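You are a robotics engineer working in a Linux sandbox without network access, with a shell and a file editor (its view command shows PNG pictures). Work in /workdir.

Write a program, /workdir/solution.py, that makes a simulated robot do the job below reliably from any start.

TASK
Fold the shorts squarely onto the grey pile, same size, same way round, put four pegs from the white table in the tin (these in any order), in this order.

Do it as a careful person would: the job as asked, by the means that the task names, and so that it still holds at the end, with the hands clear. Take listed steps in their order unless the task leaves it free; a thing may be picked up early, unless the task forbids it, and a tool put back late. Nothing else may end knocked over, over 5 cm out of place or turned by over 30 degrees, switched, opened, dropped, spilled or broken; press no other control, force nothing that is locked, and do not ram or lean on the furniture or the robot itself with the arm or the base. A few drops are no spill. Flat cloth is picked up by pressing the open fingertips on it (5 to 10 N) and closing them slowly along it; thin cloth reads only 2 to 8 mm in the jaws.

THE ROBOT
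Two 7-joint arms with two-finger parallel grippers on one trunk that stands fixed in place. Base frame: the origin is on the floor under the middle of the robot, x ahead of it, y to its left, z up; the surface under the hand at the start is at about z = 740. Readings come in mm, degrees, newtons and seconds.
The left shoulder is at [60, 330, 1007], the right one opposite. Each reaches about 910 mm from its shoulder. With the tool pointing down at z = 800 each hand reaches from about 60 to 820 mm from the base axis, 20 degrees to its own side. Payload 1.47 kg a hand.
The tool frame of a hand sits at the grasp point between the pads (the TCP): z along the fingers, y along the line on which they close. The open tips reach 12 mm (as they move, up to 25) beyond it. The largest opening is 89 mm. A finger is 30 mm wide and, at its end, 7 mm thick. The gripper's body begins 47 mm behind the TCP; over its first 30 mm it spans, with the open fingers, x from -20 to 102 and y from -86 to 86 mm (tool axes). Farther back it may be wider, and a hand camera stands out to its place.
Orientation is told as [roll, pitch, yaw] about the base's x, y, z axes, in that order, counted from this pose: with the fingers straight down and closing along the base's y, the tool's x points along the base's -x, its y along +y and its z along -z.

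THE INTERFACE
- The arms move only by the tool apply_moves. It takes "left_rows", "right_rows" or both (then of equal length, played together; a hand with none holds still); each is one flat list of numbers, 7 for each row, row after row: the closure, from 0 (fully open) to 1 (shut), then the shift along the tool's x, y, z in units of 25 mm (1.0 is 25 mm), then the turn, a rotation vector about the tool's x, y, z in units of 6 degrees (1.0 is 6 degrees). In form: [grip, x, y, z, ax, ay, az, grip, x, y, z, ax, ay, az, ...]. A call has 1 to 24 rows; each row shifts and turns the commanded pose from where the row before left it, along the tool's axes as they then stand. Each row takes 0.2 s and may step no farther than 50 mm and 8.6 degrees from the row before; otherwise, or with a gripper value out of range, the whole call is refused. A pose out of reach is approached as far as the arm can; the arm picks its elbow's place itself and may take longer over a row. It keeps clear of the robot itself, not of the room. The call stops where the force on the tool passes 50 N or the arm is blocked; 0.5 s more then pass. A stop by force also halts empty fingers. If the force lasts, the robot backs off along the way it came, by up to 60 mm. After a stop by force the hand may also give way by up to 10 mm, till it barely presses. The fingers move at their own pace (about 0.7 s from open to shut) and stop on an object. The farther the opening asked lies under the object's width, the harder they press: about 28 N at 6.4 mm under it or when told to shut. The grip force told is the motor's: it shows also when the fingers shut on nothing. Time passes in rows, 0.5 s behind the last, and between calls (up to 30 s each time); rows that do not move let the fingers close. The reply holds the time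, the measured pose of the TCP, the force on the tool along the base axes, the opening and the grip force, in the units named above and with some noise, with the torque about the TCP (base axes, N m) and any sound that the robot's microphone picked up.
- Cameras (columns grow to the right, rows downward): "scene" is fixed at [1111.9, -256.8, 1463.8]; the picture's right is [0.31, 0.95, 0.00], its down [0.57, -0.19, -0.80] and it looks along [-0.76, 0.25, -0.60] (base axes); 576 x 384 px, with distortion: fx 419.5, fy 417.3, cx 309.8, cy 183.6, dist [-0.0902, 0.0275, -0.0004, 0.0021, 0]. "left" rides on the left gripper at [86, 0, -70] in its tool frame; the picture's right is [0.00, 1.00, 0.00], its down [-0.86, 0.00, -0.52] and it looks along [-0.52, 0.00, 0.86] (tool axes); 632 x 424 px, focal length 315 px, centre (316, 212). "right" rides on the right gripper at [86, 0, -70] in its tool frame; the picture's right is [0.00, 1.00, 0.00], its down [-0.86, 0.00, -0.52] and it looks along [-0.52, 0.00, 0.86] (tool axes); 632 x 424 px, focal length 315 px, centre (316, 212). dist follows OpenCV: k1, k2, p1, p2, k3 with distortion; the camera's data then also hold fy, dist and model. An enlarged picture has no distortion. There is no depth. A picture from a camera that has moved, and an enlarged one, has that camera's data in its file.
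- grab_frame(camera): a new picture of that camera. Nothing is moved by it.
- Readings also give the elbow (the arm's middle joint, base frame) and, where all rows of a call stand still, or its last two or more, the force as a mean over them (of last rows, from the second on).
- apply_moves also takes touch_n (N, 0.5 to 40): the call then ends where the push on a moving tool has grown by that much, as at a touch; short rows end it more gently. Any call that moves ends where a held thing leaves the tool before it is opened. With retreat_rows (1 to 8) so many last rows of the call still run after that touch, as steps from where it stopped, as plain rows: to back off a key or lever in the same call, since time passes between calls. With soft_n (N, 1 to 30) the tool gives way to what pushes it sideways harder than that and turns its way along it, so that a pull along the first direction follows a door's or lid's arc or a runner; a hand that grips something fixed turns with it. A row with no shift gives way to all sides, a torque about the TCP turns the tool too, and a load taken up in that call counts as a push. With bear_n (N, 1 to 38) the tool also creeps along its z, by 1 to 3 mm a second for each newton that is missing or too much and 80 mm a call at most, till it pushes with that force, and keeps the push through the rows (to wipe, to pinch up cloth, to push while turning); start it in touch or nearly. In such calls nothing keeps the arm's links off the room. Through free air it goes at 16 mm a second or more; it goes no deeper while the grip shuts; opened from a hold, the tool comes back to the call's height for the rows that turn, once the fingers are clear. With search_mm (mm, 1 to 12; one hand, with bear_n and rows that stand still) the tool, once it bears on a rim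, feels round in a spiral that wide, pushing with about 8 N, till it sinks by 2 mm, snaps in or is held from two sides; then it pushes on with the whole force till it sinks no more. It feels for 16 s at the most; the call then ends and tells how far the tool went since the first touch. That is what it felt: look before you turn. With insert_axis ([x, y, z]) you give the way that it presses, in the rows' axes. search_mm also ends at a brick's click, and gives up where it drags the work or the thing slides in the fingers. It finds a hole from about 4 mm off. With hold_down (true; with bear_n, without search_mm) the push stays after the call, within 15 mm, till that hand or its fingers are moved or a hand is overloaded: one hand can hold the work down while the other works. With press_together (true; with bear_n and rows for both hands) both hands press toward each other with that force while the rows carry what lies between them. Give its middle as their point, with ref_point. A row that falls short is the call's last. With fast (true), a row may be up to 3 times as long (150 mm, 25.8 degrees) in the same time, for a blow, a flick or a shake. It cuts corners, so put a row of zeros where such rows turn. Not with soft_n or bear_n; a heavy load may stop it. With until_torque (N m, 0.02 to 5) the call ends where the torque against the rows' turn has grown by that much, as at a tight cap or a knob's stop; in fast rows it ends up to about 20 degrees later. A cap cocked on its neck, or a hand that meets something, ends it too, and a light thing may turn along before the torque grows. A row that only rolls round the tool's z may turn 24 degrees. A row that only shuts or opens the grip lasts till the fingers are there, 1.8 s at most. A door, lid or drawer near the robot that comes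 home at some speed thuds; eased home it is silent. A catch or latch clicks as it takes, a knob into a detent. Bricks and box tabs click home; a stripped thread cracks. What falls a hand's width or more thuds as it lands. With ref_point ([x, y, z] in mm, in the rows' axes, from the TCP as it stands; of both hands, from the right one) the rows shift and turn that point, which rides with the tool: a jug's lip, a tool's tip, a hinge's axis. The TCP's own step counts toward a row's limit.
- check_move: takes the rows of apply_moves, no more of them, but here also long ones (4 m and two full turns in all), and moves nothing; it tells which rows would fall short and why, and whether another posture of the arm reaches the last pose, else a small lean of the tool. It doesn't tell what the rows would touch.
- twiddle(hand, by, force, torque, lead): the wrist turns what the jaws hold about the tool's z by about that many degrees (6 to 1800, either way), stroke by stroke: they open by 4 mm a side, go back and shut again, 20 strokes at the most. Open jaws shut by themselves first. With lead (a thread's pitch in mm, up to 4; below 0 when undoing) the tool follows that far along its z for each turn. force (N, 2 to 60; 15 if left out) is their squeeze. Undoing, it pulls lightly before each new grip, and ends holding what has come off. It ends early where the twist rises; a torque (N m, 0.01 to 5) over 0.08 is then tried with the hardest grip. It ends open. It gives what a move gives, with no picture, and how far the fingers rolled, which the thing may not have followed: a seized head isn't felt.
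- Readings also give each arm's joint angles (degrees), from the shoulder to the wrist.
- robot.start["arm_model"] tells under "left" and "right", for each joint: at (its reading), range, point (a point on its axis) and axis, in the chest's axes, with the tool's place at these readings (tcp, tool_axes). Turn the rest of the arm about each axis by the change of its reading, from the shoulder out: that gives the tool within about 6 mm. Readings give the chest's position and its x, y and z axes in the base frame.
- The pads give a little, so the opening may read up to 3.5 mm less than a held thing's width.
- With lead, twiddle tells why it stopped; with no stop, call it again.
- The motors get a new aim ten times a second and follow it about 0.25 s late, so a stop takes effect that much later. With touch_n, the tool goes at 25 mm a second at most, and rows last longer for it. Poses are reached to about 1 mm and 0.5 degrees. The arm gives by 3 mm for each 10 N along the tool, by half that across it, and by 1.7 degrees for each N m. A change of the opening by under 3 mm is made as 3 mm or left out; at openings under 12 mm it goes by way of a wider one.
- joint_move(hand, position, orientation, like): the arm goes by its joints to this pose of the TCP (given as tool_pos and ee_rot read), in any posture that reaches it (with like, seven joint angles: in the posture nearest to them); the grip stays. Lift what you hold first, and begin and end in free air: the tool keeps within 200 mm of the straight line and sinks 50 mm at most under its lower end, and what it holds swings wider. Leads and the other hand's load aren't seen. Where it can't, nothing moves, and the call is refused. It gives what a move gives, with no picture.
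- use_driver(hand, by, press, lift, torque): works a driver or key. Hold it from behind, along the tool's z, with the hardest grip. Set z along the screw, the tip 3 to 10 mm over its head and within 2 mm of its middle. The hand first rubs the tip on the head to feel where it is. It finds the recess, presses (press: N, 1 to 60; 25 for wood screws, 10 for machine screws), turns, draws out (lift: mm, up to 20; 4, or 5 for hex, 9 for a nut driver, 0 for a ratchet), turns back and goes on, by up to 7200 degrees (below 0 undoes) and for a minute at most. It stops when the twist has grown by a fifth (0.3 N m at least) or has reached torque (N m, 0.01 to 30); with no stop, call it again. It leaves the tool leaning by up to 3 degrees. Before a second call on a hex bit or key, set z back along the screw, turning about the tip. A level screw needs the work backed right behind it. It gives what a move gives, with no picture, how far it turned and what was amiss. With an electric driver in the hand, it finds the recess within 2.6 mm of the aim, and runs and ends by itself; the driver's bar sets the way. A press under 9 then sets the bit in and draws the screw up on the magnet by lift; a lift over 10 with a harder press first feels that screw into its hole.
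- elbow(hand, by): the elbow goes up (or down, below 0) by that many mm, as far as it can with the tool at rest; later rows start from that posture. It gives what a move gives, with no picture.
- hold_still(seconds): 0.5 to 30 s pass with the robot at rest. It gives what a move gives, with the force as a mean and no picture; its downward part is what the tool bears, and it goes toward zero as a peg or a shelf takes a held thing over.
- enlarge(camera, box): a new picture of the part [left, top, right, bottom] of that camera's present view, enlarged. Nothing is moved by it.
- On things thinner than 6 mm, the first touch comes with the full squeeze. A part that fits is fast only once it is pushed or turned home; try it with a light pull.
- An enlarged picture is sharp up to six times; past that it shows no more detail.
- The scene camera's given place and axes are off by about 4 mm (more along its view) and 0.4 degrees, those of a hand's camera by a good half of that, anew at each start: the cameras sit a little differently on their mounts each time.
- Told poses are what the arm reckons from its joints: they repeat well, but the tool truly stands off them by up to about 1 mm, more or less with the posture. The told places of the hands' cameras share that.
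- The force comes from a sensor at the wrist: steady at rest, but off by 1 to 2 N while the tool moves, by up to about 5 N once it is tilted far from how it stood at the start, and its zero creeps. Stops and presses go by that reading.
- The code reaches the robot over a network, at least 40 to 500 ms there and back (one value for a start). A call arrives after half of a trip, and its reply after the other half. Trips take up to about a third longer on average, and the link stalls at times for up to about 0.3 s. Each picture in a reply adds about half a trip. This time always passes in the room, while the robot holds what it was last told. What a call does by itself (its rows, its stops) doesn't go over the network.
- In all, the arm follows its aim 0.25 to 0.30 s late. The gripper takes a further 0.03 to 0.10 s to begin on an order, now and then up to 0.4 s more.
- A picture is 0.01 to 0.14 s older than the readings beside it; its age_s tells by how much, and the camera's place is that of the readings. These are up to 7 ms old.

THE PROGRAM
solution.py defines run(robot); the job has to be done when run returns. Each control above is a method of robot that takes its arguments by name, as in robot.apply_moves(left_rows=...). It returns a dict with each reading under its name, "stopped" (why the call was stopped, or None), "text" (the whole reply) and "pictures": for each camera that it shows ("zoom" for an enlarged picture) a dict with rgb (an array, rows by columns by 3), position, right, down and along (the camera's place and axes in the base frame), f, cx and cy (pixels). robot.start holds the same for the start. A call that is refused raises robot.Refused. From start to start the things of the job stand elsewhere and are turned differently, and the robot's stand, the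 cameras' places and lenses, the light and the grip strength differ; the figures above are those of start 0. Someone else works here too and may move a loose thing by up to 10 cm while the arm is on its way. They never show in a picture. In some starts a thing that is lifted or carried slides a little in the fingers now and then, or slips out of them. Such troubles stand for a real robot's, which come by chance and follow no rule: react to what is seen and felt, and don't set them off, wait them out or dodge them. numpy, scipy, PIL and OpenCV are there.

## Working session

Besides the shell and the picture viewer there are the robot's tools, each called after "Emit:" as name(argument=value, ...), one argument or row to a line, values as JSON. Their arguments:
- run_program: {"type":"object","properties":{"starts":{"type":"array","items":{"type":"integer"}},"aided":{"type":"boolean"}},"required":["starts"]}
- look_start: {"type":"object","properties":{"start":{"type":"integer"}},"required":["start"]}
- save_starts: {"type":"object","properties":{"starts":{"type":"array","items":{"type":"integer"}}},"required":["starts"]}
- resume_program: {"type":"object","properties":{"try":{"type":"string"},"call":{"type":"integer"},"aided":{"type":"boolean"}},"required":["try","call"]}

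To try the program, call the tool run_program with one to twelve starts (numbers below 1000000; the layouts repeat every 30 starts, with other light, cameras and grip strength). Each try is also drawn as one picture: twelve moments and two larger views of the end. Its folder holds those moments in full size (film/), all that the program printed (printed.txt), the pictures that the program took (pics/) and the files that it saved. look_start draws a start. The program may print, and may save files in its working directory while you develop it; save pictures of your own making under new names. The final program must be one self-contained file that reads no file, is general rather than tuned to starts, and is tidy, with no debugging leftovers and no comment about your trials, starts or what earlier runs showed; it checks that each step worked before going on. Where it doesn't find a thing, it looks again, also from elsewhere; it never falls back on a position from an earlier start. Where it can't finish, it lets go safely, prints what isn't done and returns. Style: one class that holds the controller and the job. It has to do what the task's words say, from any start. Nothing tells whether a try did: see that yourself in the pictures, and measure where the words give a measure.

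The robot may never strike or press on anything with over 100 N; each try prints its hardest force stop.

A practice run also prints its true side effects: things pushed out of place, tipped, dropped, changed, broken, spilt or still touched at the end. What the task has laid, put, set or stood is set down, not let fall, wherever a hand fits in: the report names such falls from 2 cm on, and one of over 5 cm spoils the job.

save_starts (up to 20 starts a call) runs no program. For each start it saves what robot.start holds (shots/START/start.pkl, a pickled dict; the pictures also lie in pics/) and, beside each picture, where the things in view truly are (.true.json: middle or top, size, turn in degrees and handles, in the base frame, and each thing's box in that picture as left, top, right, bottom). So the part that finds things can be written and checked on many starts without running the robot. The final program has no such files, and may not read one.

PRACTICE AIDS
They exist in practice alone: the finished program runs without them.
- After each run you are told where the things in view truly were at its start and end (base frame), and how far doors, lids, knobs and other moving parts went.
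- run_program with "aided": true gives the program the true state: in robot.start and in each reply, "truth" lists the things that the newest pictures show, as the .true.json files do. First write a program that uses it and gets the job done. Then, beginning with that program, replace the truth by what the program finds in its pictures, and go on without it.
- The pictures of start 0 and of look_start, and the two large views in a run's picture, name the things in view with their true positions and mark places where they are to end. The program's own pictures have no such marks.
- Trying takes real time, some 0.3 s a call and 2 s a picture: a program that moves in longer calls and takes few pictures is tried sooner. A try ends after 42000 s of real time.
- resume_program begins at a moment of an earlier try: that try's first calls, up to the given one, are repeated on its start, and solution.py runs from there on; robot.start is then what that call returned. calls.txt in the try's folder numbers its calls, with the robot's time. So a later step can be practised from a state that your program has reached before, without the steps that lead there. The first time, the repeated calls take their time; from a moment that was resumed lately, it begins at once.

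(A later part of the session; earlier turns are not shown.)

Emit:
run_program(
  starts=[0,1,4,5,9,11,12,13,14,16,24,33],
  aided=true,
)

```text
start 0: the program ran to its end; ended at 267 s after 137 calls; force stops 0; side effects: none; picture: runs/020_start0/film.png
truly, at the start (base frame, mm): blue shorts middle [563.0, 20.0, 742.0], its own corners (two of the hem, then the upper outer ends) [[325.0, 338.0, 745.0], [325.0, -298.0, 745.0], [805.0, -179.0, 746.0], [804.0, 215.0, 750.0]], the middle of its top edge [805.0, 20.0, 742.0], 100% lying open; peg middle [298.0, -219.0, 748.0], turned -95.0 degrees; peg tin top [560.0, 377.0, 744.0], turned -90.0 degrees; peg middle [404.0, 362.0, 748.0], turned 18.0 degrees; peg middle [357.0, -441.0, 748.0], turned -148.0 degrees; peg middle [393.0, 434.0, 748.0], turned -116.0 degrees; tin middle [560.0, 377.0, 763.0], turned -90.0 degrees; folded grey shorts middle [631.0, -443.0, 764.0], turned -88.0 degrees; folded grey shorts middle [636.0, -437.0, 748.0], turned -91.0 degrees
truly, at the end (base frame, mm): blue shorts middle [626.0, -417.0, 782.0], its own corners (two of the hem, then the upper outer ends) [[663.0, -564.0, 778.0], [723.0, -583.0, 758.0], [777.0, -483.0, 772.0], [781.0, -441.0, 794.0]], the middle of its top edge [766.0, -283.0, 773.0], 32% lying open; peg middle [579.0, 404.0, 768.0], turned -90.0 degrees; peg tin top [562.0, 404.0, 744.0], turned -90.0 degrees; peg middle [562.0, 423.0, 752.0], turned 0.0 degrees; peg middle [561.0, 385.0, 752.0], turned -180.0 degrees; peg middle [542.0, 404.0, 768.0], turned 90.0 degrees; tin middle [562.0, 404.0, 762.0], turned -90.0 degrees; folded grey shorts middle [631.0, -443.0, 764.0], turned -88.0 degrees; folded grey shorts middle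 [636.0, -437.0, 748.0], turned -91.0 degrees

start 1: the program ran to its end; ended at 232 s after 116 calls; force stops 0; side effects: none; picture: runs/020_start1/film.png
truly, at the start (base frame, mm): blue shorts middle [563.0, 70.0, 742.0], its own corners (two of the hem, then the upper outer ends) [[325.0, 388.0, 745.0], [325.0, -248.0, 745.0], [805.0, -129.0, 746.0], [804.0, 265.0, 750.0]], the middle of its top edge [805.0, 70.0, 742.0], 100% lying open; peg middle [354.0, -291.0, 748.0], turned -14.0 degrees; peg tin top [504.0, 473.0, 744.0], turned -175.0 degrees; peg middle [758.0, 353.0, 748.0], turned -11.0 degrees; peg middle [337.0, 481.0, 748.0], turned 114.0 degrees; peg middle [362.0, -378.0, 748.0], turned -154.0 degrees; tin middle [504.0, 473.0, 762.0], turned -175.0 degrees
truly, at the end (base frame, mm): blue shorts middle [564.0, -374.0, 782.0], its own corners (two of the hem, then the upper outer ends) [[637.0, -534.0, 773.0], [668.0, -539.0, 760.0], [712.0, -432.0, 775.0], [712.0, -410.0, 796.0]], the middle of its top edge [700.0, -236.0, 774.0], 31% lying open; peg middle [521.0, 476.0, 768.0], turned -84.0 degrees; peg tin top [504.0, 473.0, 744.0], turned -175.0 degrees; peg middle [506.0, 492.0, 752.0], turned 6.0 degrees; peg middle [504.0, 454.0, 752.0], turned 6.0 degrees; peg middle [483.0, 471.0, 768.0], turned 95.0 degrees; tin middle [504.0, 473.0, 762.0], turned -175.0 degrees; folded grey shorts middle [576.0, -398.0, 764.0], turned -87.0 degrees; folded grey shorts middle [581.0, -391.0, 748.0], turned -89.0 degrees

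start 4: the program ran to its end; ended at 223 s after 125 calls; force stops 0; side effects: none; picture: runs/020_start4/film.png
truly, at the start (base frame, mm): blue shorts middle [563.0, 120.0, 742.0], its own corners (two of the hem, then the upper outer ends) [[326.0, 438.0, 744.0], [325.0, -198.0, 745.0], [805.0, -79.0, 746.0], [804.0, 315.0, 750.0]], the middle of its top edge [805.0, 120.0, 742.0], 100% lying open; peg middle [339.0, -300.0, 748.0], turned 167.0 degrees; peg tin top [560.0, 477.0, 744.0], turned -90.0 degrees; peg middle [299.0, -194.0, 748.0], turned 78.0 degrees; peg middle [354.0, 541.0, 748.0], turned -54.0 degrees; peg middle [435.0, 471.0, 748.0], turned 104.0 degrees; tin middle [560.0, 477.0, 763.0], turned -90.0 degrees; folded grey shorts middle [568.0, -356.0, 764.0], turned -88.0 degrees; folded grey shorts middle [574.0, -349.0, 748.0], turned -90.0 degrees
truly, at the end (base frame, mm): blue shorts middle [565.0, -333.0, 782.0], its own corners (two of the hem, then the upper outer ends) [[616.0, -471.0, 773.0], [657.0, -492.0, 742.0], [722.0, -388.0, 773.0], [705.0, -367.0, 806.0]], the middle of its top edge [704.0, -192.0, 775.0], 33% lying open; peg middle [560.0, 527.0, 752.0], turned 180.0 degrees; peg tin top [561.0, 506.0, 744.0], turned -90.0 degrees; peg middle [561.0, 489.0, 752.0], turned 0.0 degrees; peg middle [541.0, 509.0, 768.0], turned -91.0 degrees; peg middle [580.0, 508.0, 768.0], turned -90.0 degrees; tin middle [561.0, 506.0, 762.0], turned -90.0 degrees; folded grey shorts middle [568.0, -356.0, 764.0], turned -88.0 degrees; folded grey shorts middle [574.0, -349.0, 748.0], turned -90.0 degrees
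truly, parts that move: kitchen scale tare button slides from 0 (shut) to 2 (open) mm: -0 at the start, -0 to -0 on the way, -0 at the end

start 5: the program ran to its end; ended at 287 s after 133 calls; force stops 0; side effects: none; picture: runs/020_start5/film.png
truly, at the start (base frame, mm): blue shorts middle [463.0, 70.0, 742.0], its own corners (two of the hem, then the upper outer ends) [[226.0, 388.0, 744.0], [225.0, -248.0, 745.0], [705.0, -129.0, 746.0], [704.0, 265.0, 750.0]], the middle of its top edge [705.0, 70.0, 742.0], 100% lying open; peg middle [270.0, -276.0, 748.0], turned -14.0 degrees; peg tin top [460.0, 427.0, 744.0], turned -90.0 degrees; peg middle [268.0, -333.0, 748.0], turned -174.0 degrees; peg middle [605.0, 376.0, 748.0], turned 102.0 degrees; peg middle [322.0, 466.0, 748.0], turned -90.0 degrees; tin middle [460.0, 427.0, 763.0], turned -90.0 degrees
truly, at the end (base frame, mm): blue shorts middle [479.0, -368.0, 781.0], its own corners (two of the hem, then the upper outer ends) [[489.0, -538.0, 773.0], [537.0, -557.0, 765.0], [629.0, -443.0, 776.0], [626.0, -415.0, 800.0]], the middle of its top edge [640.0, -244.0, 774.0], 33% lying open; peg middle [461.0, 476.0, 752.0], turned -180.0 degrees; peg tin top [460.0, 457.0, 744.0], turned -90.0 degrees; peg middle [461.0, 439.0, 752.0], turned 0.0 degrees; peg middle [443.0, 457.0, 768.0], turned 90.0 degrees; peg middle [480.0, 456.0, 768.0], turned -90.0 degrees; tin middle [460.0, 457.0, 762.0], turned -90.0 degrees; folded grey shorts middle [488.0, -389.0, 764.0], turned -96.0 degrees; folded grey shorts middle [494.0, -383.0, 748.0], turned -99.0 degrees

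start 9: the program ran to its end; ended at 239 s after 136 calls; force stops 0; side effects: none; picture: runs/020_start9/film.png
truly, at the start (base frame, mm): blue shorts middle [463.0, 20.0, 742.0], its own corners (two of the hem, then the upper outer ends) [[225.0, 338.0, 744.0], [225.0, -298.0, 745.0], [705.0, -179.0, 746.0], [704.0, 215.0, 750.0]], the middle of its top edge [705.0, 20.0, 742.0], 100% lying open; peg middle [307.0, 365.0, 748.0], turned 8.0 degrees; peg tin top [460.0, 377.0, 744.0], turned -90.0 degrees; peg middle [270.0, -313.0, 748.0], turned 3.0 degrees; peg middle [242.0, -418.0, 748.0], turned -178.0 degrees; peg middle [297.0, 442.0, 748.0], turned -34.0 degrees; tin middle [460.0, 377.0, 763.0], turned -90.0 degrees; folded grey shorts middle [479.0, -458.0, 764.0], turned -89.0 degrees; folded grey shorts middle [484.0, -452.0, 748.0], turned -92.0 degrees
truly, at the end (base frame, mm): blue shorts middle [467.0, -445.0, 781.0], its own corners (two of the hem, then the upper outer ends) [[485.0, -611.0, 774.0], [537.0, -632.0, 764.0], [621.0, -519.0, 767.0], [625.0, -480.0, 795.0]], the middle of its top edge [629.0, -321.0, 773.0], 34% lying open; peg middle [488.0, 405.0, 768.0], turned -90.0 degrees; peg tin top [467.0, 405.0, 744.0], turned -90.0 degrees; peg middle [467.0, 423.0, 752.0], turned 0.0 degrees; peg middle [469.0, 385.0, 752.0], turned -1.0 degrees; peg middle [450.0, 405.0, 768.0], turned 90.0 degrees; tin middle [467.0, 405.0, 762.0], turned -90.0 degrees; folded grey shorts middle [479.0, -458.0, 764.0], turned -89.0 degrees; folded grey shorts middle [484.0, -452.0, 748.0], turned -92.0 degrees
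truly, parts that move: kitchen scale tare button slides from 0 (shut) to 2 (open) mm: -0 at the start, -0 to -0 on the way, -0 at the end

start 11: the program ran to its end; ended at 227 s after 118 calls; force stops 0; side effects: none; picture: runs/020_start11/film.png
truly, at the start (base frame, mm): blue shorts middle [613.0, 70.0, 742.0], its own corners (two of the hem, then the upper outer ends) [[375.0, 388.0, 745.0], [375.0, -248.0, 745.0], [855.0, -129.0, 746.0], [854.0, 265.0, 750.0]], the middle of its top edge [855.0, 70.0, 742.0], 100% lying open; peg middle [349.0, 205.0, 748.0], turned 72.0 degrees; peg tin top [670.0, 465.0, 744.0], turned 11.0 degrees; peg middle [402.0, -366.0, 748.0], turned 154.0 degrees; peg middle [446.0, 436.0, 748.0], turned 28.0 degrees; peg middle [420.0, -285.0, 748.0], turned 26.0 degrees
truly, at the end (base frame, mm): blue shorts middle [669.0, -387.0, 782.0], its own corners (two of the hem, then the upper outer ends) [[715.0, -527.0, 773.0], [766.0, -545.0, 758.0], [819.0, -459.0, 772.0], [801.0, -421.0, 814.0]], the middle of its top edge [818.0, -260.0, 777.0], 32% lying open; peg middle [692.0, 470.0, 768.0], turned -78.0 degrees; peg tin top [670.0, 465.0, 744.0], turned 11.0 degrees; peg middle [669.0, 483.0, 752.0], turned -168.0 degrees; peg middle [674.0, 445.0, 752.0], turned 11.0 degrees; peg middle [654.0, 463.0, 768.0], turned 102.0 degrees; tin middle [670.0, 465.0, 762.0], turned 11.0 degrees; folded grey shorts middle [678.0, -402.0, 764.0], turned -89.0 degrees; folded grey shorts middle [683.0, -396.0, 748.0], turned -92.0 degrees
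truly, parts that move: kitchen scale tare button slides from 0 (shut) to 2 (open) mm: -0 at the start, -0 to -0 on the way, -0 at the end

start 12: the program ran to its end; ended at 207 s after 117 calls; force stops 0; side effects: none; picture: runs/020_start12/film.png
truly, at the start (base frame, mm): blue shorts middle [563.0, 120.0, 742.0], its own corners (two of the hem, then the upper outer ends) [[325.0, 438.0, 745.0], [325.0, -198.0, 745.0], [805.0, -79.0, 746.0], [804.0, 315.0, 750.0]], the middle of its top edge [805.0, 120.0, 742.0], 100% lying open; peg middle [356.0, -238.0, 748.0], turned -13.0 degrees; peg tin top [560.0, 510.0, 744.0], turned 0.0 degrees; peg middle [359.0, -399.0, 748.0], turned -51.0 degrees; peg middle [681.0, 442.0, 748.0], turned -59.0 degrees; peg middle [420.0, 507.0, 748.0], turned 115.0 degrees; tin middle [560.0, 510.0, 762.0], turned 0.0 degrees; folded grey shorts middle [570.0, -352.0, 764.0], turned -87.0 degrees
truly, at the end (base frame, mm): blue shorts middle [560.0, -325.0, 781.0], its own corners (two of the hem, then the upper outer ends) [[624.0, -488.0, 775.0], [654.0, -503.0, 755.0], [710.0, -373.0, 775.0], [708.0, -352.0, 796.0]], the middle of its top edge [688.0, -177.0, 772.0], 32% lying open; peg middle [579.0, 510.0, 768.0], turned 90.0 degrees; peg tin top [560.0, 510.0, 744.0], turned 0.0 degrees; peg middle [559.0, 528.0, 752.0], turned -180.0 degrees; peg middle [559.0, 489.0, 752.0], turned 0.0 degrees; peg middle [542.0, 511.0, 768.0], turned 91.0 degrees; tin middle [560.0, 510.0, 762.0], turned 0.0 degrees; folded grey shorts middle [570.0, -352.0, 764.0], turned -87.0 degrees; folded grey shorts middle [576.0, -345.0, 748.0], turned -90.0 degrees

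start 13: the program ran to its end; ended at 300 s after 158 calls; force stops 0; side effects: none; picture: runs/020_start13/film.png
truly, at the start (base frame, mm): blue shorts middle [513.0, -30.0, 742.0], its own corners (two of the hem, then the upper outer ends) [[275.0, 288.0, 744.0], [275.0, -348.0, 745.0], [755.0, -229.0, 746.0], [754.0, 166.0, 750.0]], the middle of its top edge [755.0, -30.0, 742.0], 100% lying open; peg middle [272.0, 363.0, 748.0], turned 27.0 degrees; peg tin top [510.0, 327.0, 744.0], turned -90.0 degrees; peg middle [308.0, -391.0, 748.0], turned 180.0 degrees; peg middle [360.0, 322.0, 748.0], turned -20.0 degrees; peg middle [262.0, -527.0, 748.0], turned -62.0 degrees; folded grey shorts middle [529.0, -502.0, 764.0], turned -91.0 degrees; folded grey shorts middle [535.0, -496.0, 748.0], turned -93.0 degrees; tin middle [510.0, 327.0, 763.0], turned -90.0 degrees
truly, at the end (base frame, mm): blue shorts middle [520.0, -486.0, 781.0], its own corners (two of the hem, then the upper outer ends) [[563.0, -645.0, 773.0], [599.0, -653.0, 769.0], [675.0, -558.0, 773.0], [671.0, -531.0, 797.0]], the middle of its top edge [677.0, -358.0, 777.0], 32% lying open; peg middle [495.0, 359.0, 768.0], turned 90.0 degrees; peg tin top [512.0, 358.0, 744.0], turned -90.0 degrees; peg middle [533.0, 360.0, 768.0], turned -89.0 degrees; peg middle [512.0, 376.0, 752.0], turned 0.0 degrees; peg middle [518.0, 339.0, 752.0], turned 0.0 degrees; tin middle [512.0, 358.0, 762.0], turned -90.0 degrees; folded grey shorts middle [529.0, -502.0, 764.0], turned -91.0 degrees; folded grey shorts middle [535.0, -496.0, 748.0], turned -93.0 degrees
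truly, parts that move: kitchen scale tare button slides from 0 (shut) to 2 (open) mm: -0 at the start, -0 to -0 on the way, -0 at the end

start 14: the program ran to its end; ended at 265 s after 143 calls; force stops 0; side effects: none; picture: runs/020_start14/film.png
truly, at the start (base frame, mm): blue shorts middle [463.0, 70.0, 742.0], its own corners (two of the hem, then the upper outer ends) [[225.0, 388.0, 745.0], [225.0, -248.0, 745.0], [705.0, -128.0, 746.0], [704.0, 265.0, 750.0]], the middle of its top edge [705.0, 70.0, 742.0], 100% lying open; peg middle [247.0, -280.0, 748.0], turned -13.0 degrees; peg tin top [460.0, 427.0, 744.0], turned -90.0 degrees; peg middle [211.0, 457.0, 748.0], turned 98.0 degrees; peg middle [239.0, -461.0, 748.0], turned 45.0 degrees; peg middle [293.0, 405.0, 748.0], turned -178.0 degrees; tin middle [460.0, 427.0, 763.0], turned -90.0 degrees
truly, at the end (base frame, mm): blue shorts middle [467.0, -381.0, 782.0], its own corners (two of the hem, then the upper outer ends) [[511.0, -527.0, 773.0], [556.0, -542.0, 763.0], [619.0, -444.0, 775.0], [611.0, -437.0, 797.0]], the middle of its top edge [617.0, -250.0, 785.0], 31% lying open; peg middle [479.0, 457.0, 768.0], turned 90.0 degrees; peg tin top [462.0, 455.0, 744.0], turned -90.0 degrees; peg middle [461.0, 475.0, 752.0], turned 0.0 degrees; peg middle [461.0, 437.0, 752.0], turned 180.0 degrees; peg middle [442.0, 457.0, 768.0], turned 90.0 degrees; tin middle [462.0, 455.0, 762.0], turned -90.0 degrees; folded grey shorts middle [477.0, -402.0, 764.0], turned -88.0 degrees; folded grey shorts middle [482.0, -395.0, 748.0], turned -91.0 degrees

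start 16: the program ran to its end; ended at 269 s after 138 calls; force stops 0; side effects: none; picture: runs/020_start16/film.png
truly, at the start (base frame, mm): blue shorts middle [613.0, 20.0, 742.0], its own corners (two of the hem, then the upper outer ends) [[375.0, 338.0, 745.0], [375.0, -298.0, 745.0], [855.0, -179.0, 746.0], [854.0, 215.0, 750.0]], the middle of its top edge [855.0, 20.0, 742.0], 100% lying open; peg middle [368.0, 390.0, 748.0], turned 48.0 degrees; peg tin top [612.0, 418.0, 744.0], turned -86.0 degrees; peg middle [387.0, -317.0, 748.0], turned -5.0 degrees; peg middle [467.0, -353.0, 748.0], turned -74.0 degrees; peg middle [464.0, 357.0, 748.0], turned -13.0 degrees; tin middle [612.0, 418.0, 762.0], turned -86.0 degrees; folded grey shorts middle [645.0, -452.0, 764.0], turned -90.0 degrees; folded grey shorts middle [650.0, -446.0, 748.0], turned -93.0 degrees
truly, at the end (base frame, mm): blue shorts middle [636.0, -429.0, 782.0], its own corners (two of the hem, then the upper outer ends) [[694.0, -576.0, 773.0], [728.0, -589.0, 763.0], [788.0, -498.0, 775.0], [781.0, -476.0, 799.0]], the middle of its top edge [784.0, -299.0, 777.0], 31% lying open; peg middle [593.0, 421.0, 768.0], turned 94.0 degrees; peg tin top [612.0, 418.0, 744.0], turned -85.0 degrees; peg middle [631.0, 421.0, 768.0], turned 95.0 degrees; peg middle [612.0, 437.0, 752.0], turned 4.0 degrees; peg middle [617.0, 400.0, 752.0], turned 5.0 degrees; tin middle [612.0, 418.0, 762.0], turned -85.0 degrees; folded grey shorts middle [645.0, -452.0, 764.0], turned -90.0 degrees; folded grey shorts middle [650.0, -446.0, 748.0], turned -93.0 degrees

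start 24: the program ran to its end; ended at 244 s after 141 calls; force stops 0; side effects: none; picture: runs/020_start24/film.png
truly, at the start (base frame, mm): blue shorts middle [463.0, 170.0, 742.0], its own corners (two of the hem, then the upper outer ends) [[225.0, 488.0, 744.0], [226.0, -148.0, 745.0], [705.0, -29.0, 745.0], [704.0, 366.0, 750.0]], the middle of its top edge [705.0, 170.0, 742.0], 100% lying open; peg middle [440.0, 560.0, 748.0], turned -97.0 degrees; peg tin top [563.0, 568.0, 744.0], turned -79.0 degrees; peg middle [258.0, -230.0, 748.0], turned -165.0 degrees; peg middle [363.0, 558.0, 748.0], turned -157.0 degrees; peg middle [207.0, -150.0, 748.0], turned -93.0 degrees; tin middle [563.0, 568.0, 762.0], turned -79.0 degrees
truly, at the end (base frame, mm): blue shorts middle [469.0, -268.0, 781.0], its own corners (two of the hem, then the upper outer ends) [[495.0, -442.0, 775.0], [534.0, -447.0, 757.0], [614.0, -343.0, 777.0], [613.0, -323.0, 795.0]], the middle of its top edge [630.0, -146.0, 777.0], 32% lying open; peg middle [558.0, 587.0, 752.0], turned -169.0 degrees; peg tin top [563.0, 568.0, 744.0], turned -79.0 degrees; peg middle [567.0, 550.0, 752.0], turned -168.0 degrees; peg middle [543.0, 563.0, 768.0], turned 106.0 degrees; peg middle [583.0, 573.0, 768.0], turned -78.0 degrees; tin middle [563.0, 568.0, 762.0], turned -79.0 degrees; folded grey shorts middle [481.0, -284.0, 764.0], turned -96.0 degrees; folded grey shorts middle [488.0, -278.0, 748.0], turned -99.0 degrees
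truly, parts that move: kitchen scale tare button slides from 0 (shut) to 2 (open) mm: -0 at the start, -0 to -0 on the way, -0 at the end

start 33: the program ran to its end; ended at 328 s after 182 calls; force stops 0; side effects: none; picture: runs/020_start33/film.png
truly, at the start (base frame, mm): blue shorts middle [513.0, 120.0, 742.0], its own corners (two of the hem, then the upper outer ends) [[275.0, 438.0, 745.0], [275.0, -197.0, 746.0], [755.0, -79.0, 746.0], [754.0, 315.0, 750.0]], the middle of its top edge [755.0, 120.0, 742.0], 100% lying open; peg middle [318.0, -242.0, 748.0], turned 10.0 degrees; peg tin top [678.0, 527.0, 744.0], turned 179.0 degrees; peg middle [273.0, -476.0, 748.0], turned 142.0 degrees; peg middle [398.0, 469.0, 748.0], turned -155.0 degrees; peg middle [281.0, 513.0, 748.0], turned -78.0 degrees; tin middle [678.0, 527.0, 762.0], turned 179.0 degrees; folded grey shorts middle [516.0, -345.0, 765.0], turned -89.0 degrees; folded grey shorts middle [522.0, -339.0, 749.0], turned -91.0 degrees
truly, at the end (base frame, mm): blue shorts middle [528.0, -314.0, 781.0], its own corners (two of the hem, then the upper outer ends) [[547.0, -476.0, 773.0], [597.0, -481.0, 755.0], [671.0, -398.0, 771.0], [673.0, -374.0, 800.0]], the middle of its top edge [691.0, -199.0, 776.0], 32% lying open; peg middle [699.0, 544.0, 796.0], turned -12.0 degrees; peg tin top [678.0, 527.0, 744.0], turned 179.0 degrees; peg middle [680.0, 544.0, 752.0], turned -180.0 degrees; peg middle [680.0, 506.0, 752.0], turned -180.0 degrees; peg middle [660.0, 529.0, 768.0], turned 90.0 degrees; tin middle [678.0, 527.0, 762.0], turned 179.0 degrees; folded grey shorts middle [529.0, -334.0, 764.0], turned -96.0 degrees; folded grey shorts middle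 [535.0, -329.0, 748.0], turned -98.0 degrees
truly, parts that move: kitchen scale tare button slides from 0 (shut) to 2 (open) mm: -0 at the start, -0 to -0 on the way, -0 at the end; kettle lid turns from 0 (shut) to 82 (open) degrees: -0 at the start, -0 to -0 on the way, -0 at the end
```

```bash
cd /workdir; python tmp/m.py 020; bash tmp/v.sh 020; cat tmp/v.sh; grep -h "Not" runs/020*/printed.txt
```

```text
020_start0    vertices n,r,f,l [-21 -15  11   8] outline [ -9 -18  17  12] size [ 8. -6.] neck [141. 155.] top 801.0 open 0.32 est [[2.0, 3.0, -0.2], [6.0, -4.0, -0.3]]
020_start1    vertices n,r,f,l [-11 -13  -4   3] outline [ -3 -13  -2   7] size [-5. -6.] neck [132. 155.] top 800.0 open 0.31 est [[-1.0, 1.0, 0.3], [1.0, -5.0, -0.6]]
020_start4    vertices n,r,f,l [-18 -19  14   5] outline [-11 -12  12   5] size [ 1. -7.] neck [142. 159.] top 806.0 open 0.33 est [[3.0, 2.0, 0.1], [6.0, -6.0, -0.5]]
020_start5    vertices n,r,f,l [-11   3   7   9] outline [-3 -2  2  7] size [-1.  5.] neck [136. 160.] top 800.0 open 0.33 est [[-16.0, -8.0, 6.5], [6.0, -6.0, -0.2]]
020_start9    vertices n,r,f,l [ 4 16 13 -9] outline [ 4  9 16 -1] size [20.  9.] neck [152. 134.] top 803.0 open 0.34 est [[2.0, 0.0, -0.6], [3.0, -8.0, -1.2]]
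020_start11   vertices n,r,f,l [-13 -14   3  -8] outline [ -5 -14   5  -6] size [ -1. -19.] neck [142. 140.] top 814.0 open 0.32 est [[-2.0, 1.0, -0.4], [5.0, -4.0, -1.4]]
020_start12   vertices n,r,f,l [-20  -3   0  16] outline [-8 -5  4 15] size [-4. 10.] neck [127. 169.] top 800.0 open 0.32 est [[2.0, 2.0, -0.5], [4.0, -5.0, -1.7]]
020_start13   vertices n,r,f,l [-9 -9  8 -7] outline [ -3 -10   9  -5] size [  5. -15.] neck [145. 147.] top 802.0 open 0.32 est [[1.0, -1.0, 0.5], [4.0, -8.0, -0.4]]
020_start14   vertices n,r,f,l [-15 -16   6   5] outline [ -1 -14  10   4] size [  9. -10.] neck [145. 147.] top 806.0 open 0.31 est [[3.0, 1.0, -1.2], [4.0, -8.0, -0.6]]
020_start16   vertices n,r,f,l [-14 -22   4  -2] outline [ -4 -22   2  -2] size [ -2. -23.] neck [139. 153.] top 800.0 open 0.31 est [[1.0, 1.0, -0.8], [6.0, -3.0, -1.2]]
020_start24   vertices n,r,f,l [-6 -2 -1 -3] outline [ 1  0 -1 -1] size [-1. -1.] neck [134. 153.] top 798.0 open 0.32 est [[-14.0, -12.0, 7.6], [3.0, -11.0, -1.0]]
020_start33   vertices n,r,f,l [-13 -19   9  -4] outline [ -9 -16  11  -2] size [  2. -18.] neck [147. 151.] top 800.0 open 0.32 est [[-9.0, -12.0, 7.5], [7.0, -6.0, 0.8]]
0 no fold
1 no fold
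4 no fold
5 no fold
9 no fold
11 no fold
12 no fold
13 no fold
14 no fold
16 no fold
24 no fold
33 no fold
cd /workdir; python dev/show.py $1 'o:measure_for_pile_left#0' rel=1 box=-40,530,-380,60 h=330 asp=0.77 z=752 cols=6; cp tmp/a.png tmp/a1.png; python dev/show.py $1 'o:misfit' rel=1 box=70,500,-690,-260 h=381 asp=1 z=778 cols=4; python -c "
import cv2,numpy as np
cv2.imwrite('/workdir/tmp/a.png',np.vstack([cv2.imread('/workdir/tmp/a1.png'),cv2.imread('/workdir/tmp/a.png')]))"; python tmp/g.py $1
```

View /workdir/tmp/a.png

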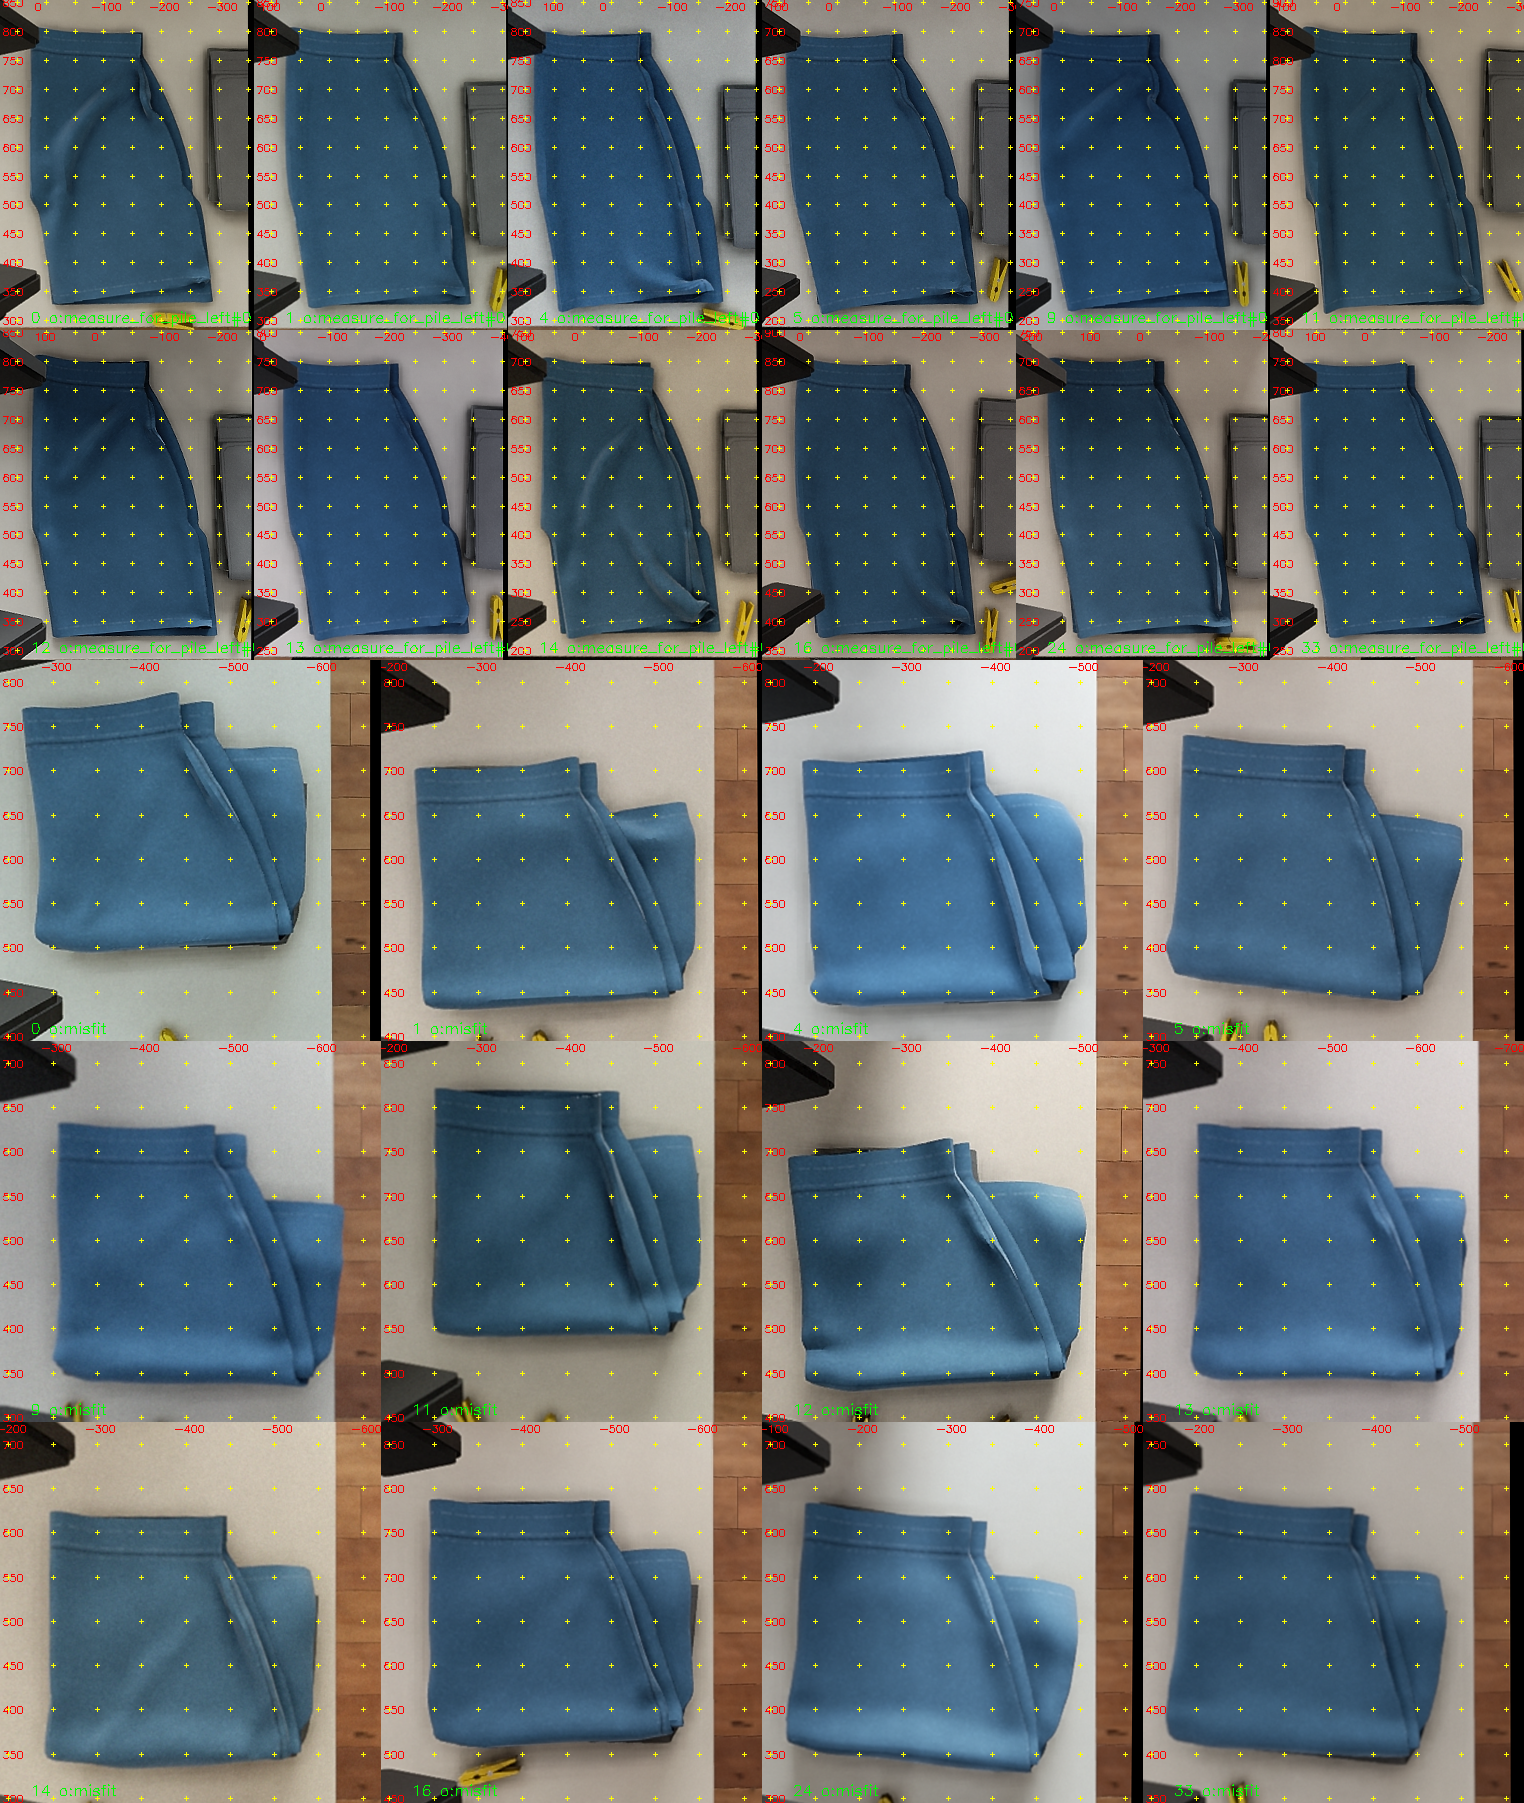

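```bash
cd /workdir; grep -n "" runs/020_start33/log.txt | sed -n '/gather_pegs/,$p' | grep -v "T shorts\|T folded\|= find_tin" | cut -c1-230 | sed 's/q=\[[^]]*\]//g' | tail -150
```

```text
318:      T peg [576.0, 329.0, 776.0] -65.0 90
319:      T peg [679.0, 544.0, 752.0] -180.0 0
320:      T peg [679.0, 506.0, 752.0] -180.0 0
321:      T peg [490.0, 49.0, 748.0] 0.0 0
322:      T tin [678.0, 527.0, 762.0] 179.0 0
326:[127] gather_pegs>locate_tin JM t=242.7  | l [646,526,922] f=[0,0,1] gap=0.0 
327:[128] gather_pegs>locate_tin pic left
329:      T peg [576.0, 329.0, 776.0] -65.0 90
330:      T peg [679.0, 544.0, 752.0] -180.0 0
331:      T peg [679.0, 506.0, 752.0] -180.0 0
332:      T peg [490.0, 49.0, 748.0] 0.0 0
333:      T tin [678.0, 527.0, 762.0] 179.0 0
337:[129] gather_pegs>scan JM t=245.9  | l [481,390,1063] f=[0,0,0] gap=0.0 
338:[130] gather_pegs>scan t=247.4  | l [481,390,1063] f=[0,0,0] gap=88.8 
339:[131] gather_pegs>scan pic left
341:      T peg [576.0, 329.0, 776.0] -65.0 90
342:      T peg [679.0, 544.0, 752.0] -180.0 0
343:      T peg [679.0, 506.0, 752.0] -180.0 0
344:      T peg [490.0, 49.0, 748.0] 0.0 0
347:      T tin [678.0, 527.0, 762.0] 179.0 0
349:   = loose_pegs [{'centre': [483.5, 49.5], 'size': [49.0, 19.0], 'yaw': 2.2, 'whole': False}]
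350:[132] gather_pegs>scan JM t=250.8  | l [733,249,1063] f=[0,0,0] gap=88.8 
351:[133] gather_pegs>scan t=252.5  | l [733,247,1063] f=[0,0,0] gap=88.8 
352:[134] gather_pegs>scan pic left
354:      T peg [576.0, 329.0, 776.0] -65.0 90
355:      T peg [679.0, 544.0, 752.0] -180.0 0
356:      T peg [679.0, 506.0, 752.0] -180.0 0
357:      T peg [490.0, 49.0, 748.0] 0.0 0
360:      T tin [678.0, 527.0, 762.0] 179.0 0
362:   = loose_pegs [{'centre': [494.5, 47.0], 'size': [69.0, 18.0], 'yaw': 0.5, 'whole': True}, {'centre': [565.5, 331.0], 'size': [43.0, 22.0], 'yaw': -9.8, 'whole': False}]
363:[135] gather_pegs>park JM t=255.4  | l [390,515,1024] f=[0,0,1] gap=88.3 
364:[136] gather_pegs>scan JM t=257.8  | r [366,-303,1063] f=[0,-1,0] gap=28.4 
365:[137] gather_pegs>scan t=259.1  | r [366,-303,1063] f=[0,0,0] gap=88.8 
366:[138] gather_pegs>scan pic right
368:      T peg [576.0, 329.0, 776.0] -65.0 90
369:      T peg [679.0, 544.0, 752.0] -180.0 0
370:      T peg [679.0, 506.0, 752.0] -180.0 0
371:      T peg [490.0, 49.0, 748.0] 0.0 0
374:      T tin [678.0, 527.0, 762.0] 179.0 0
376:   = loose_pegs [{'centre': [487.0, 46.0], 'size': [66.0, 18.0], 'yaw': -0.1, 'whole': True}]
377:[139] gather_pegs>scan JM t=261.1  | r [404,-32,1063] f=[0,0,0] gap=88.8 
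378:[140] gather_pegs>scan t=262.1  | r [404,-33,1063] f=[0,0,0] gap=88.8 
379:[141] gather_pegs>scan pic right
381:      T peg [576.0, 329.0, 776.0] -65.0 90
382:      T peg [679.0, 544.0, 752.0] -180.0 0
383:      T peg [679.0, 506.0, 752.0] -180.0 0
384:      T peg [490.0, 49.0, 748.0] 0.0 0
385:      T tin [678.0, 527.0, 762.0] 179.0 0
387:   = loose_pegs [{'centre': [485.5, 48.0], 'size': [65.0, 16.0], 'yaw': 0.2, 'whole': True}]
388:[142] gather_pegs>scan JM t=265.2  | r [725,-215,1064] f=[0,0,1] gap=88.8 
389:[143] gather_pegs>scan t=266.9  | r [726,-216,1063] f=[0,0,1] gap=88.8 
390:[144] gather_pegs>scan pic right
392:      T peg [576.0, 329.0, 776.0] -65.0 90
393:      T peg [679.0, 544.0, 752.0] -180.0 0
394:      T peg [679.0, 506.0, 752.0] -180.0 0
395:      T peg [490.0, 49.0, 748.0] 0.0 0
398:      T tin [678.0, 527.0, 762.0] 179.0 0
400:   = loose_pegs [{'centre': [492.0, 45.0], 'size': [58.0, 16.0], 'yaw': -4.8, 'whole': False}]
401:[145] gather_pegs>park JM t=269.4  | r [390,-516,1024] f=[0,0,0] gap=88.8 
402:[146] gather_pegs>pick_peg>close_in>hover JM t=272.3  | l [484,50,867] f=[0,0,0] gap=88.8 
403:[147] gather_pegs>pick_peg>close_in>hover t=274.6  | l [483,50,867] f=[0,0,0] gap=59.6 
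404:[148] gather_pegs>pick_peg>close_in pic left
406:      T peg [576.0, 329.0, 776.0] -65.0 90
407:      T peg [679.0, 544.0, 752.0] -180.0 0
408:      T peg [679.0, 506.0, 752.0] -180.0 0
409:      T peg [490.0, 49.0, 748.0] 0.0 0
413:   = loose_pegs [{'centre': [489.5, 46.5], 'size': [69.0, 17.0], 'yaw': 0.1, 'whole': True}]
414:[149] gather_pegs>pick_peg>grip_peg t=276.5  | l [489,45,764] f=[0,0,0] gap=36.4 
415:[150] gather_pegs>pick_peg>grip_peg t=278.2  | l [490,46,744] f=[0,0,0] gap=36.4 
416:[151] gather_pegs>pick_peg>grip_peg t=280.2  | l [490,47,744] f=[0,0,2] gap=16.8 
417:[152] gather_pegs>pick_peg>grip_peg t=281.9  | l [489,46,873] f=[0,0,0] gap=16.8 
418:   = pick_peg True
419:[153] gather_pegs>put_in_tin>locate_tin>carry t=286.0  | l [677,489,923] f=[0,0,0] gap=16.8 
420:[154] gather_pegs>put_in_tin>locate_tin pic left
422:      T peg [576.0, 329.0, 776.0] -65.0 90
423:      T peg [679.0, 544.0, 752.0] -180.0 0
424:      T peg [679.0, 506.0, 752.0] -180.0 0
425:      T peg [677.0, 500.0, 931.0] 89.0 22
426:      T tin [678.0, 527.0, 762.0] 179.0 0
430:[155] gather_pegs>put_in_tin>set_down t=288.7  | l [661,526,795] f=[0,0,0] gap=16.8 
431:[156] gather_pegs>put_in_tin>set_down t=291.4  | l [661,527,769] f=[0,0,0] gap=16.8 
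432:[157] gather_pegs>put_in_tin>set_down t=293.3 stopped in row 6 (left hand): the force on the tool changed by as much as was asked; the c | l [661,527,763] f=[0,0,1] gap=16.8 
433:[158] gather_pegs>put_in_tin>set_down t=294.4  | l [661,527,763] f=[0,0,0] gap=28.4 
434:[159] gather_pegs>put_in_tin>set_down t=295.8  | l [660,527,883] f=[0,0,0] gap=28.4 
435:   = set_down True
436:[160] gather_pegs>pick_peg>close_in>hover JM t=298.1  | l [565,331,867] f=[0,0,0] gap=28.4 
437:[161] gather_pegs>pick_peg>close_in>hover t=299.0  | l [565,331,867] f=[0,0,0] gap=60.3 
438:[162] gather_pegs>pick_peg>close_in pic left
440:      T peg [576.0, 329.0, 776.0] -65.0 90
441:      T peg [679.0, 544.0, 752.0] -180.0 0
442:      T peg [680.0, 506.0, 752.0] -180.0 0
443:      T peg [660.0, 529.0, 768.0] 90.0 0
444:      T tin [678.0, 527.0, 762.0] 179.0 0
448:   = loose_pegs [{'centre': [559.3, 333.1], 'size': [46.8, 26.4], 'yaw': -3.7, 'whole': False}]
449:[163] gather_pegs>pick_peg>close_in>hover t=300.4  | l [560,333,867] f=[-1,0,0] gap=60.3 
450:[164] gather_pegs>pick_peg>close_in pic left
452:      T peg [576.0, 329.0, 776.0] -65.0 90
453:      T peg [679.0, 544.0, 752.0] -180.0 0
454:      T peg [680.0, 506.0, 752.0] -180.0 0
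455:      T peg [660.0, 529.0, 768.0] 90.0 0
456:      T tin [678.0, 527.0, 762.0] 179.0 0
460:   = loose_pegs [{'centre': [560.6, 330.5], 'size': [43.7, 24.9], 'yaw': 4.6, 'whole': False}]
461:[165] gather_pegs>pick_peg>close_in>hover t=301.7  | l [560,331,867] f=[0,-1,0] gap=60.3 
462:[166] gather_pegs>pick_peg>close_in pic left
464:      T peg [576.0, 329.0, 776.0] -65.0 90
465:      T peg [679.0, 544.0, 752.0] -180.0 0
466:      T peg [680.0, 506.0, 752.0] -180.0 0
467:      T peg [660.0, 529.0, 768.0] 90.0 0
468:      T tin [678.0, 527.0, 762.0] 179.0 0
472:   = loose_pegs [{'centre': [560.7, 327.6], 'size': [43.6, 24.3], 'yaw': 12.1, 'whole': False}]
473:[167] gather_pegs>pick_peg>close_in>hover t=303.0  | l [561,327,868] f=[0,1,0] gap=60.3 
474:[168] gather_pegs>pick_peg>close_in pic left
476:      T peg [576.0, 329.0, 776.0] -65.0 90
477:      T peg [679.0, 544.0, 752.0] -180.0 0
478:      T peg [680.0, 506.0, 752.0] -180.0 0
479:      T peg [660.0, 529.0, 768.0] 90.0 0
480:      T tin [678.0, 527.0, 762.0] 179.0 0
484:   = loose_pegs [{'centre': [561.5, 325.4], 'size': [44.3, 23.8], 'yaw': 15.9, 'whole': False}]
485:[169] gather_pegs>pick_peg>grip_peg t=305.0  | l [562,326,764] f=[-1,0,0] gap=35.6 
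486:[170] gather_pegs>pick_peg>grip_peg t=306.7  | l [561,325,743] f=[0,0,0] gap=35.6 
487:[171] gather_pegs>pick_peg>grip_peg t=308.7  | l [562,326,743] f=[0,0,0] gap=16.4 
488:[172] gather_pegs>pick_peg>grip_peg t=310.2  | l [561,325,873] f=[1,0,0] gap=16.4 
489:   = pick_peg True
490:[173] gather_pegs>put_in_tin>locate_tin>carry t=314.3  | l [681,492,922] f=[0,0,0] gap=16.4 
491:[174] gather_pegs>put_in_tin>locate_tin pic left
493:      T peg [680.0, 505.0, 963.0] -91.0 68
494:      T peg [679.0, 544.0, 752.0] -180.0 0
495:      T peg [680.0, 506.0, 752.0] -180.0 0
496:      T peg [660.0, 529.0, 768.0] 90.0 0
497:      T tin [678.0, 527.0, 762.0] 179.0 0
501:[175] gather_pegs>put_in_tin>set_down t=316.8  | l [699,527,794] f=[0,0,0] gap=16.0 
502:[176] gather_pegs>put_in_tin>set_down t=318.5  | l [699,527,769] f=[0,0,0] gap=16.0 
503:[177] gather_pegs>put_in_tin>set_down t=320.4 stopped in row 6 (left hand): the force on the tool changed by as much as was asked; the c | l [700,527,763] f=[0,0,1] gap=16.0 
504:[178] gather_pegs>put_in_tin>set_down t=321.6  | l [699,527,763] f=[0,1,0] gap=28.4 
505:[179] gather_pegs>put_in_tin>set_down t=323.7  | l [700,526,882] f=[0,0,0] gap=28.4 
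506:   = set_down True
507:[180] gather_pegs>locate_tin JM t=326.9  | l [646,526,922] f=[0,0,0] gap=28.4 
508:[181] gather_pegs>locate_tin pic left
510:      T peg [699.0, 544.0, 796.0] -12.0 90
511:      T peg [680.0, 544.0, 752.0] -180.0 0
512:      T peg [680.0, 506.0, 752.0] -180.0 0
513:      T peg [660.0, 529.0, 768.0] 90.0 0
514:      T tin [678.0, 527.0, 762.0] 179.0 0
518:[182] gather_pegs pic left
520:      T peg [699.0, 544.0, 796.0] -12.0 90
521:      T peg [680.0, 544.0, 752.0] -180.0 0
522:      T peg [680.0, 506.0, 752.0] -180.0 0
523:      T peg [660.0, 529.0, 768.0] 90.0 0
524:      T tin [678.0, 527.0, 762.0] 179.0 0
528:   = loose_pegs []
```

```bash
cd /workdir; grep -n "" runs/020_start33/log.txt | sed -n '285,320p' | grep -v "T shorts\|T folded\|= find_tin" | cut -c1-260 | sed 's/q=\[[^]]*\]//g'; grep -c "left the tool" runs/020*/log.txt; ls runs/020_start33/*.pkl | tail -22
```

```text
288:[110] gather_pegs>put_in_tin>set_down t=211.4  | l [669,528,797] f=[0,0,1] gap=16.8 
289:[111] gather_pegs>put_in_tin>set_down t=213.0 stopped in row 4 (left hand): the force on the tool changed by as much as was asked; the c | l [669,526,785] f=[0,0,0] gap=16.8 
290:[112] gather_pegs>put_in_tin>set_down t=214.3  | l [668,526,882] f=[0,0,0] gap=16.8 
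291:   = set_down False
292:[113] gather_pegs>lay_aside>carry t=218.2  | l [492,47,847] f=[0,0,0] gap=16.8 
293:[114] gather_pegs>lay_aside>set_down t=219.4  | l [491,48,760] f=[1,1,6] gap=16.8 
294:[115] gather_pegs>lay_aside>set_down t=221.2 stopped in row 3 (left hand): the force on the tool changed by as much as was asked; the c | l [489,48,748] f=[0,0,1] gap=16.8 
295:[116] gather_pegs>lay_aside>set_down t=222.3  | l [489,48,748] f=[0,0,0] gap=28.4 
296:[117] gather_pegs>lay_aside>set_down t=224.4  | l [489,48,862] f=[0,0,0] gap=28.4 
297:   = set_down True
298:[118] gather_pegs>pick_peg>close_in>hover t=226.6  | l [390,48,867] f=[0,0,0] gap=60.1 
299:[119] gather_pegs>pick_peg>close_in pic left
301:      T peg [388.0, 48.0, 748.0] -180.0 0
302:      T peg [679.0, 544.0, 752.0] -180.0 0
303:      T peg [679.0, 506.0, 752.0] -180.0 0
304:      T peg [490.0, 49.0, 748.0] 0.0 0
308:   = loose_pegs [{'centre': [388.5, 45.5], 'size': [69.0, 17.0], 'yaw': 0.2, 'whole': True}, {'centre': [469.0, 47.0], 'size': [32.0, 16.0], 'yaw': 0.3, 'whole': False}]
309:[120] gather_pegs>pick_peg>grip_peg t=228.5  | l [389,45,765] f=[0,0,0] gap=36.0 
310:[121] gather_pegs>pick_peg>grip_peg t=230.2  | l [389,46,743] f=[0,0,1] gap=36.0 
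311:[122] gather_pegs>pick_peg>grip_peg t=232.0  | l [388,46,744] f=[0,0,0] gap=16.8 
312:[123] gather_pegs>pick_peg>grip_peg t=233.5  | l [388,46,873] f=[0,0,0] gap=16.8 
313:   = pick_peg True
314:[124] gather_pegs>put_in_tin>locate_tin>carry t=237.5 stopped in row 17 (left hand): the held thing left the tool; the commanded pose is now the | l [623,412,915] f=[0,0,0] gap=0.0  !! heard: thud
315:[125] gather_pegs>put_in_tin>locate_tin JM t=238.9  | l [681,492,923] f=[0,1,0] gap=0.0 
316:[126] gather_pegs>put_in_tin>locate_tin pic left
318:      T peg [576.0, 329.0, 776.0] -65.0 90
319:      T peg [679.0, 544.0, 752.0] -180.0 0
320:      T peg [679.0, 506.0, 752.0] -180.0 0
runs/020_start0/log.txt:0
runs/020_start1/log.txt:0
runs/020_start11/log.txt:0
runs/020_start12/log.txt:0
runs/020_start13/log.txt:0
runs/020_start14/log.txt:1
runs/020_start16/log.txt:0
runs/020_start24/log.txt:2
runs/020_start33/log.txt:1
runs/020_start4/log.txt:0
runs/020_start5/log.txt:0
runs/020_start9/log.txt:0
runs/020_start33/gather_pegs_left_182.pkl
runs/020_start33/locate_tin_left_104.pkl
runs/020_start33/locate_tin_left_109.pkl
runs/020_start33/locate_tin_left_126.pkl
runs/020_start33/locate_tin_left_128.pkl
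runs/020_start33/locate_tin_left_154.pkl
runs/020_start33/locate_tin_left_174.pkl
runs/020_start33/locate_tin_left_181.pkl
runs/020_start33/locate_tin_left_75.pkl
runs/020_start33/locate_tin_left_89.pkl
runs/020_start33/measure_for_pile_left_18.pkl
runs/020_start33/measure_for_pile_right_19.pkl
runs/020_start33/misfit_right_37.pkl
runs/020_start33/scan_left_131.pkl
runs/020_start33/scan_left_134.pkl
runs/020_start33/scan_left_40.pkl
runs/020_start33/scan_right_138.pkl
runs/020_start33/scan_right_141.pkl
runs/020_start33/scan_right_144.pkl
runs/020_start33/scan_right_44.pkl
runs/020_start33/survey_left_3.pkl
runs/020_start33/survey_right_4.pkl
```

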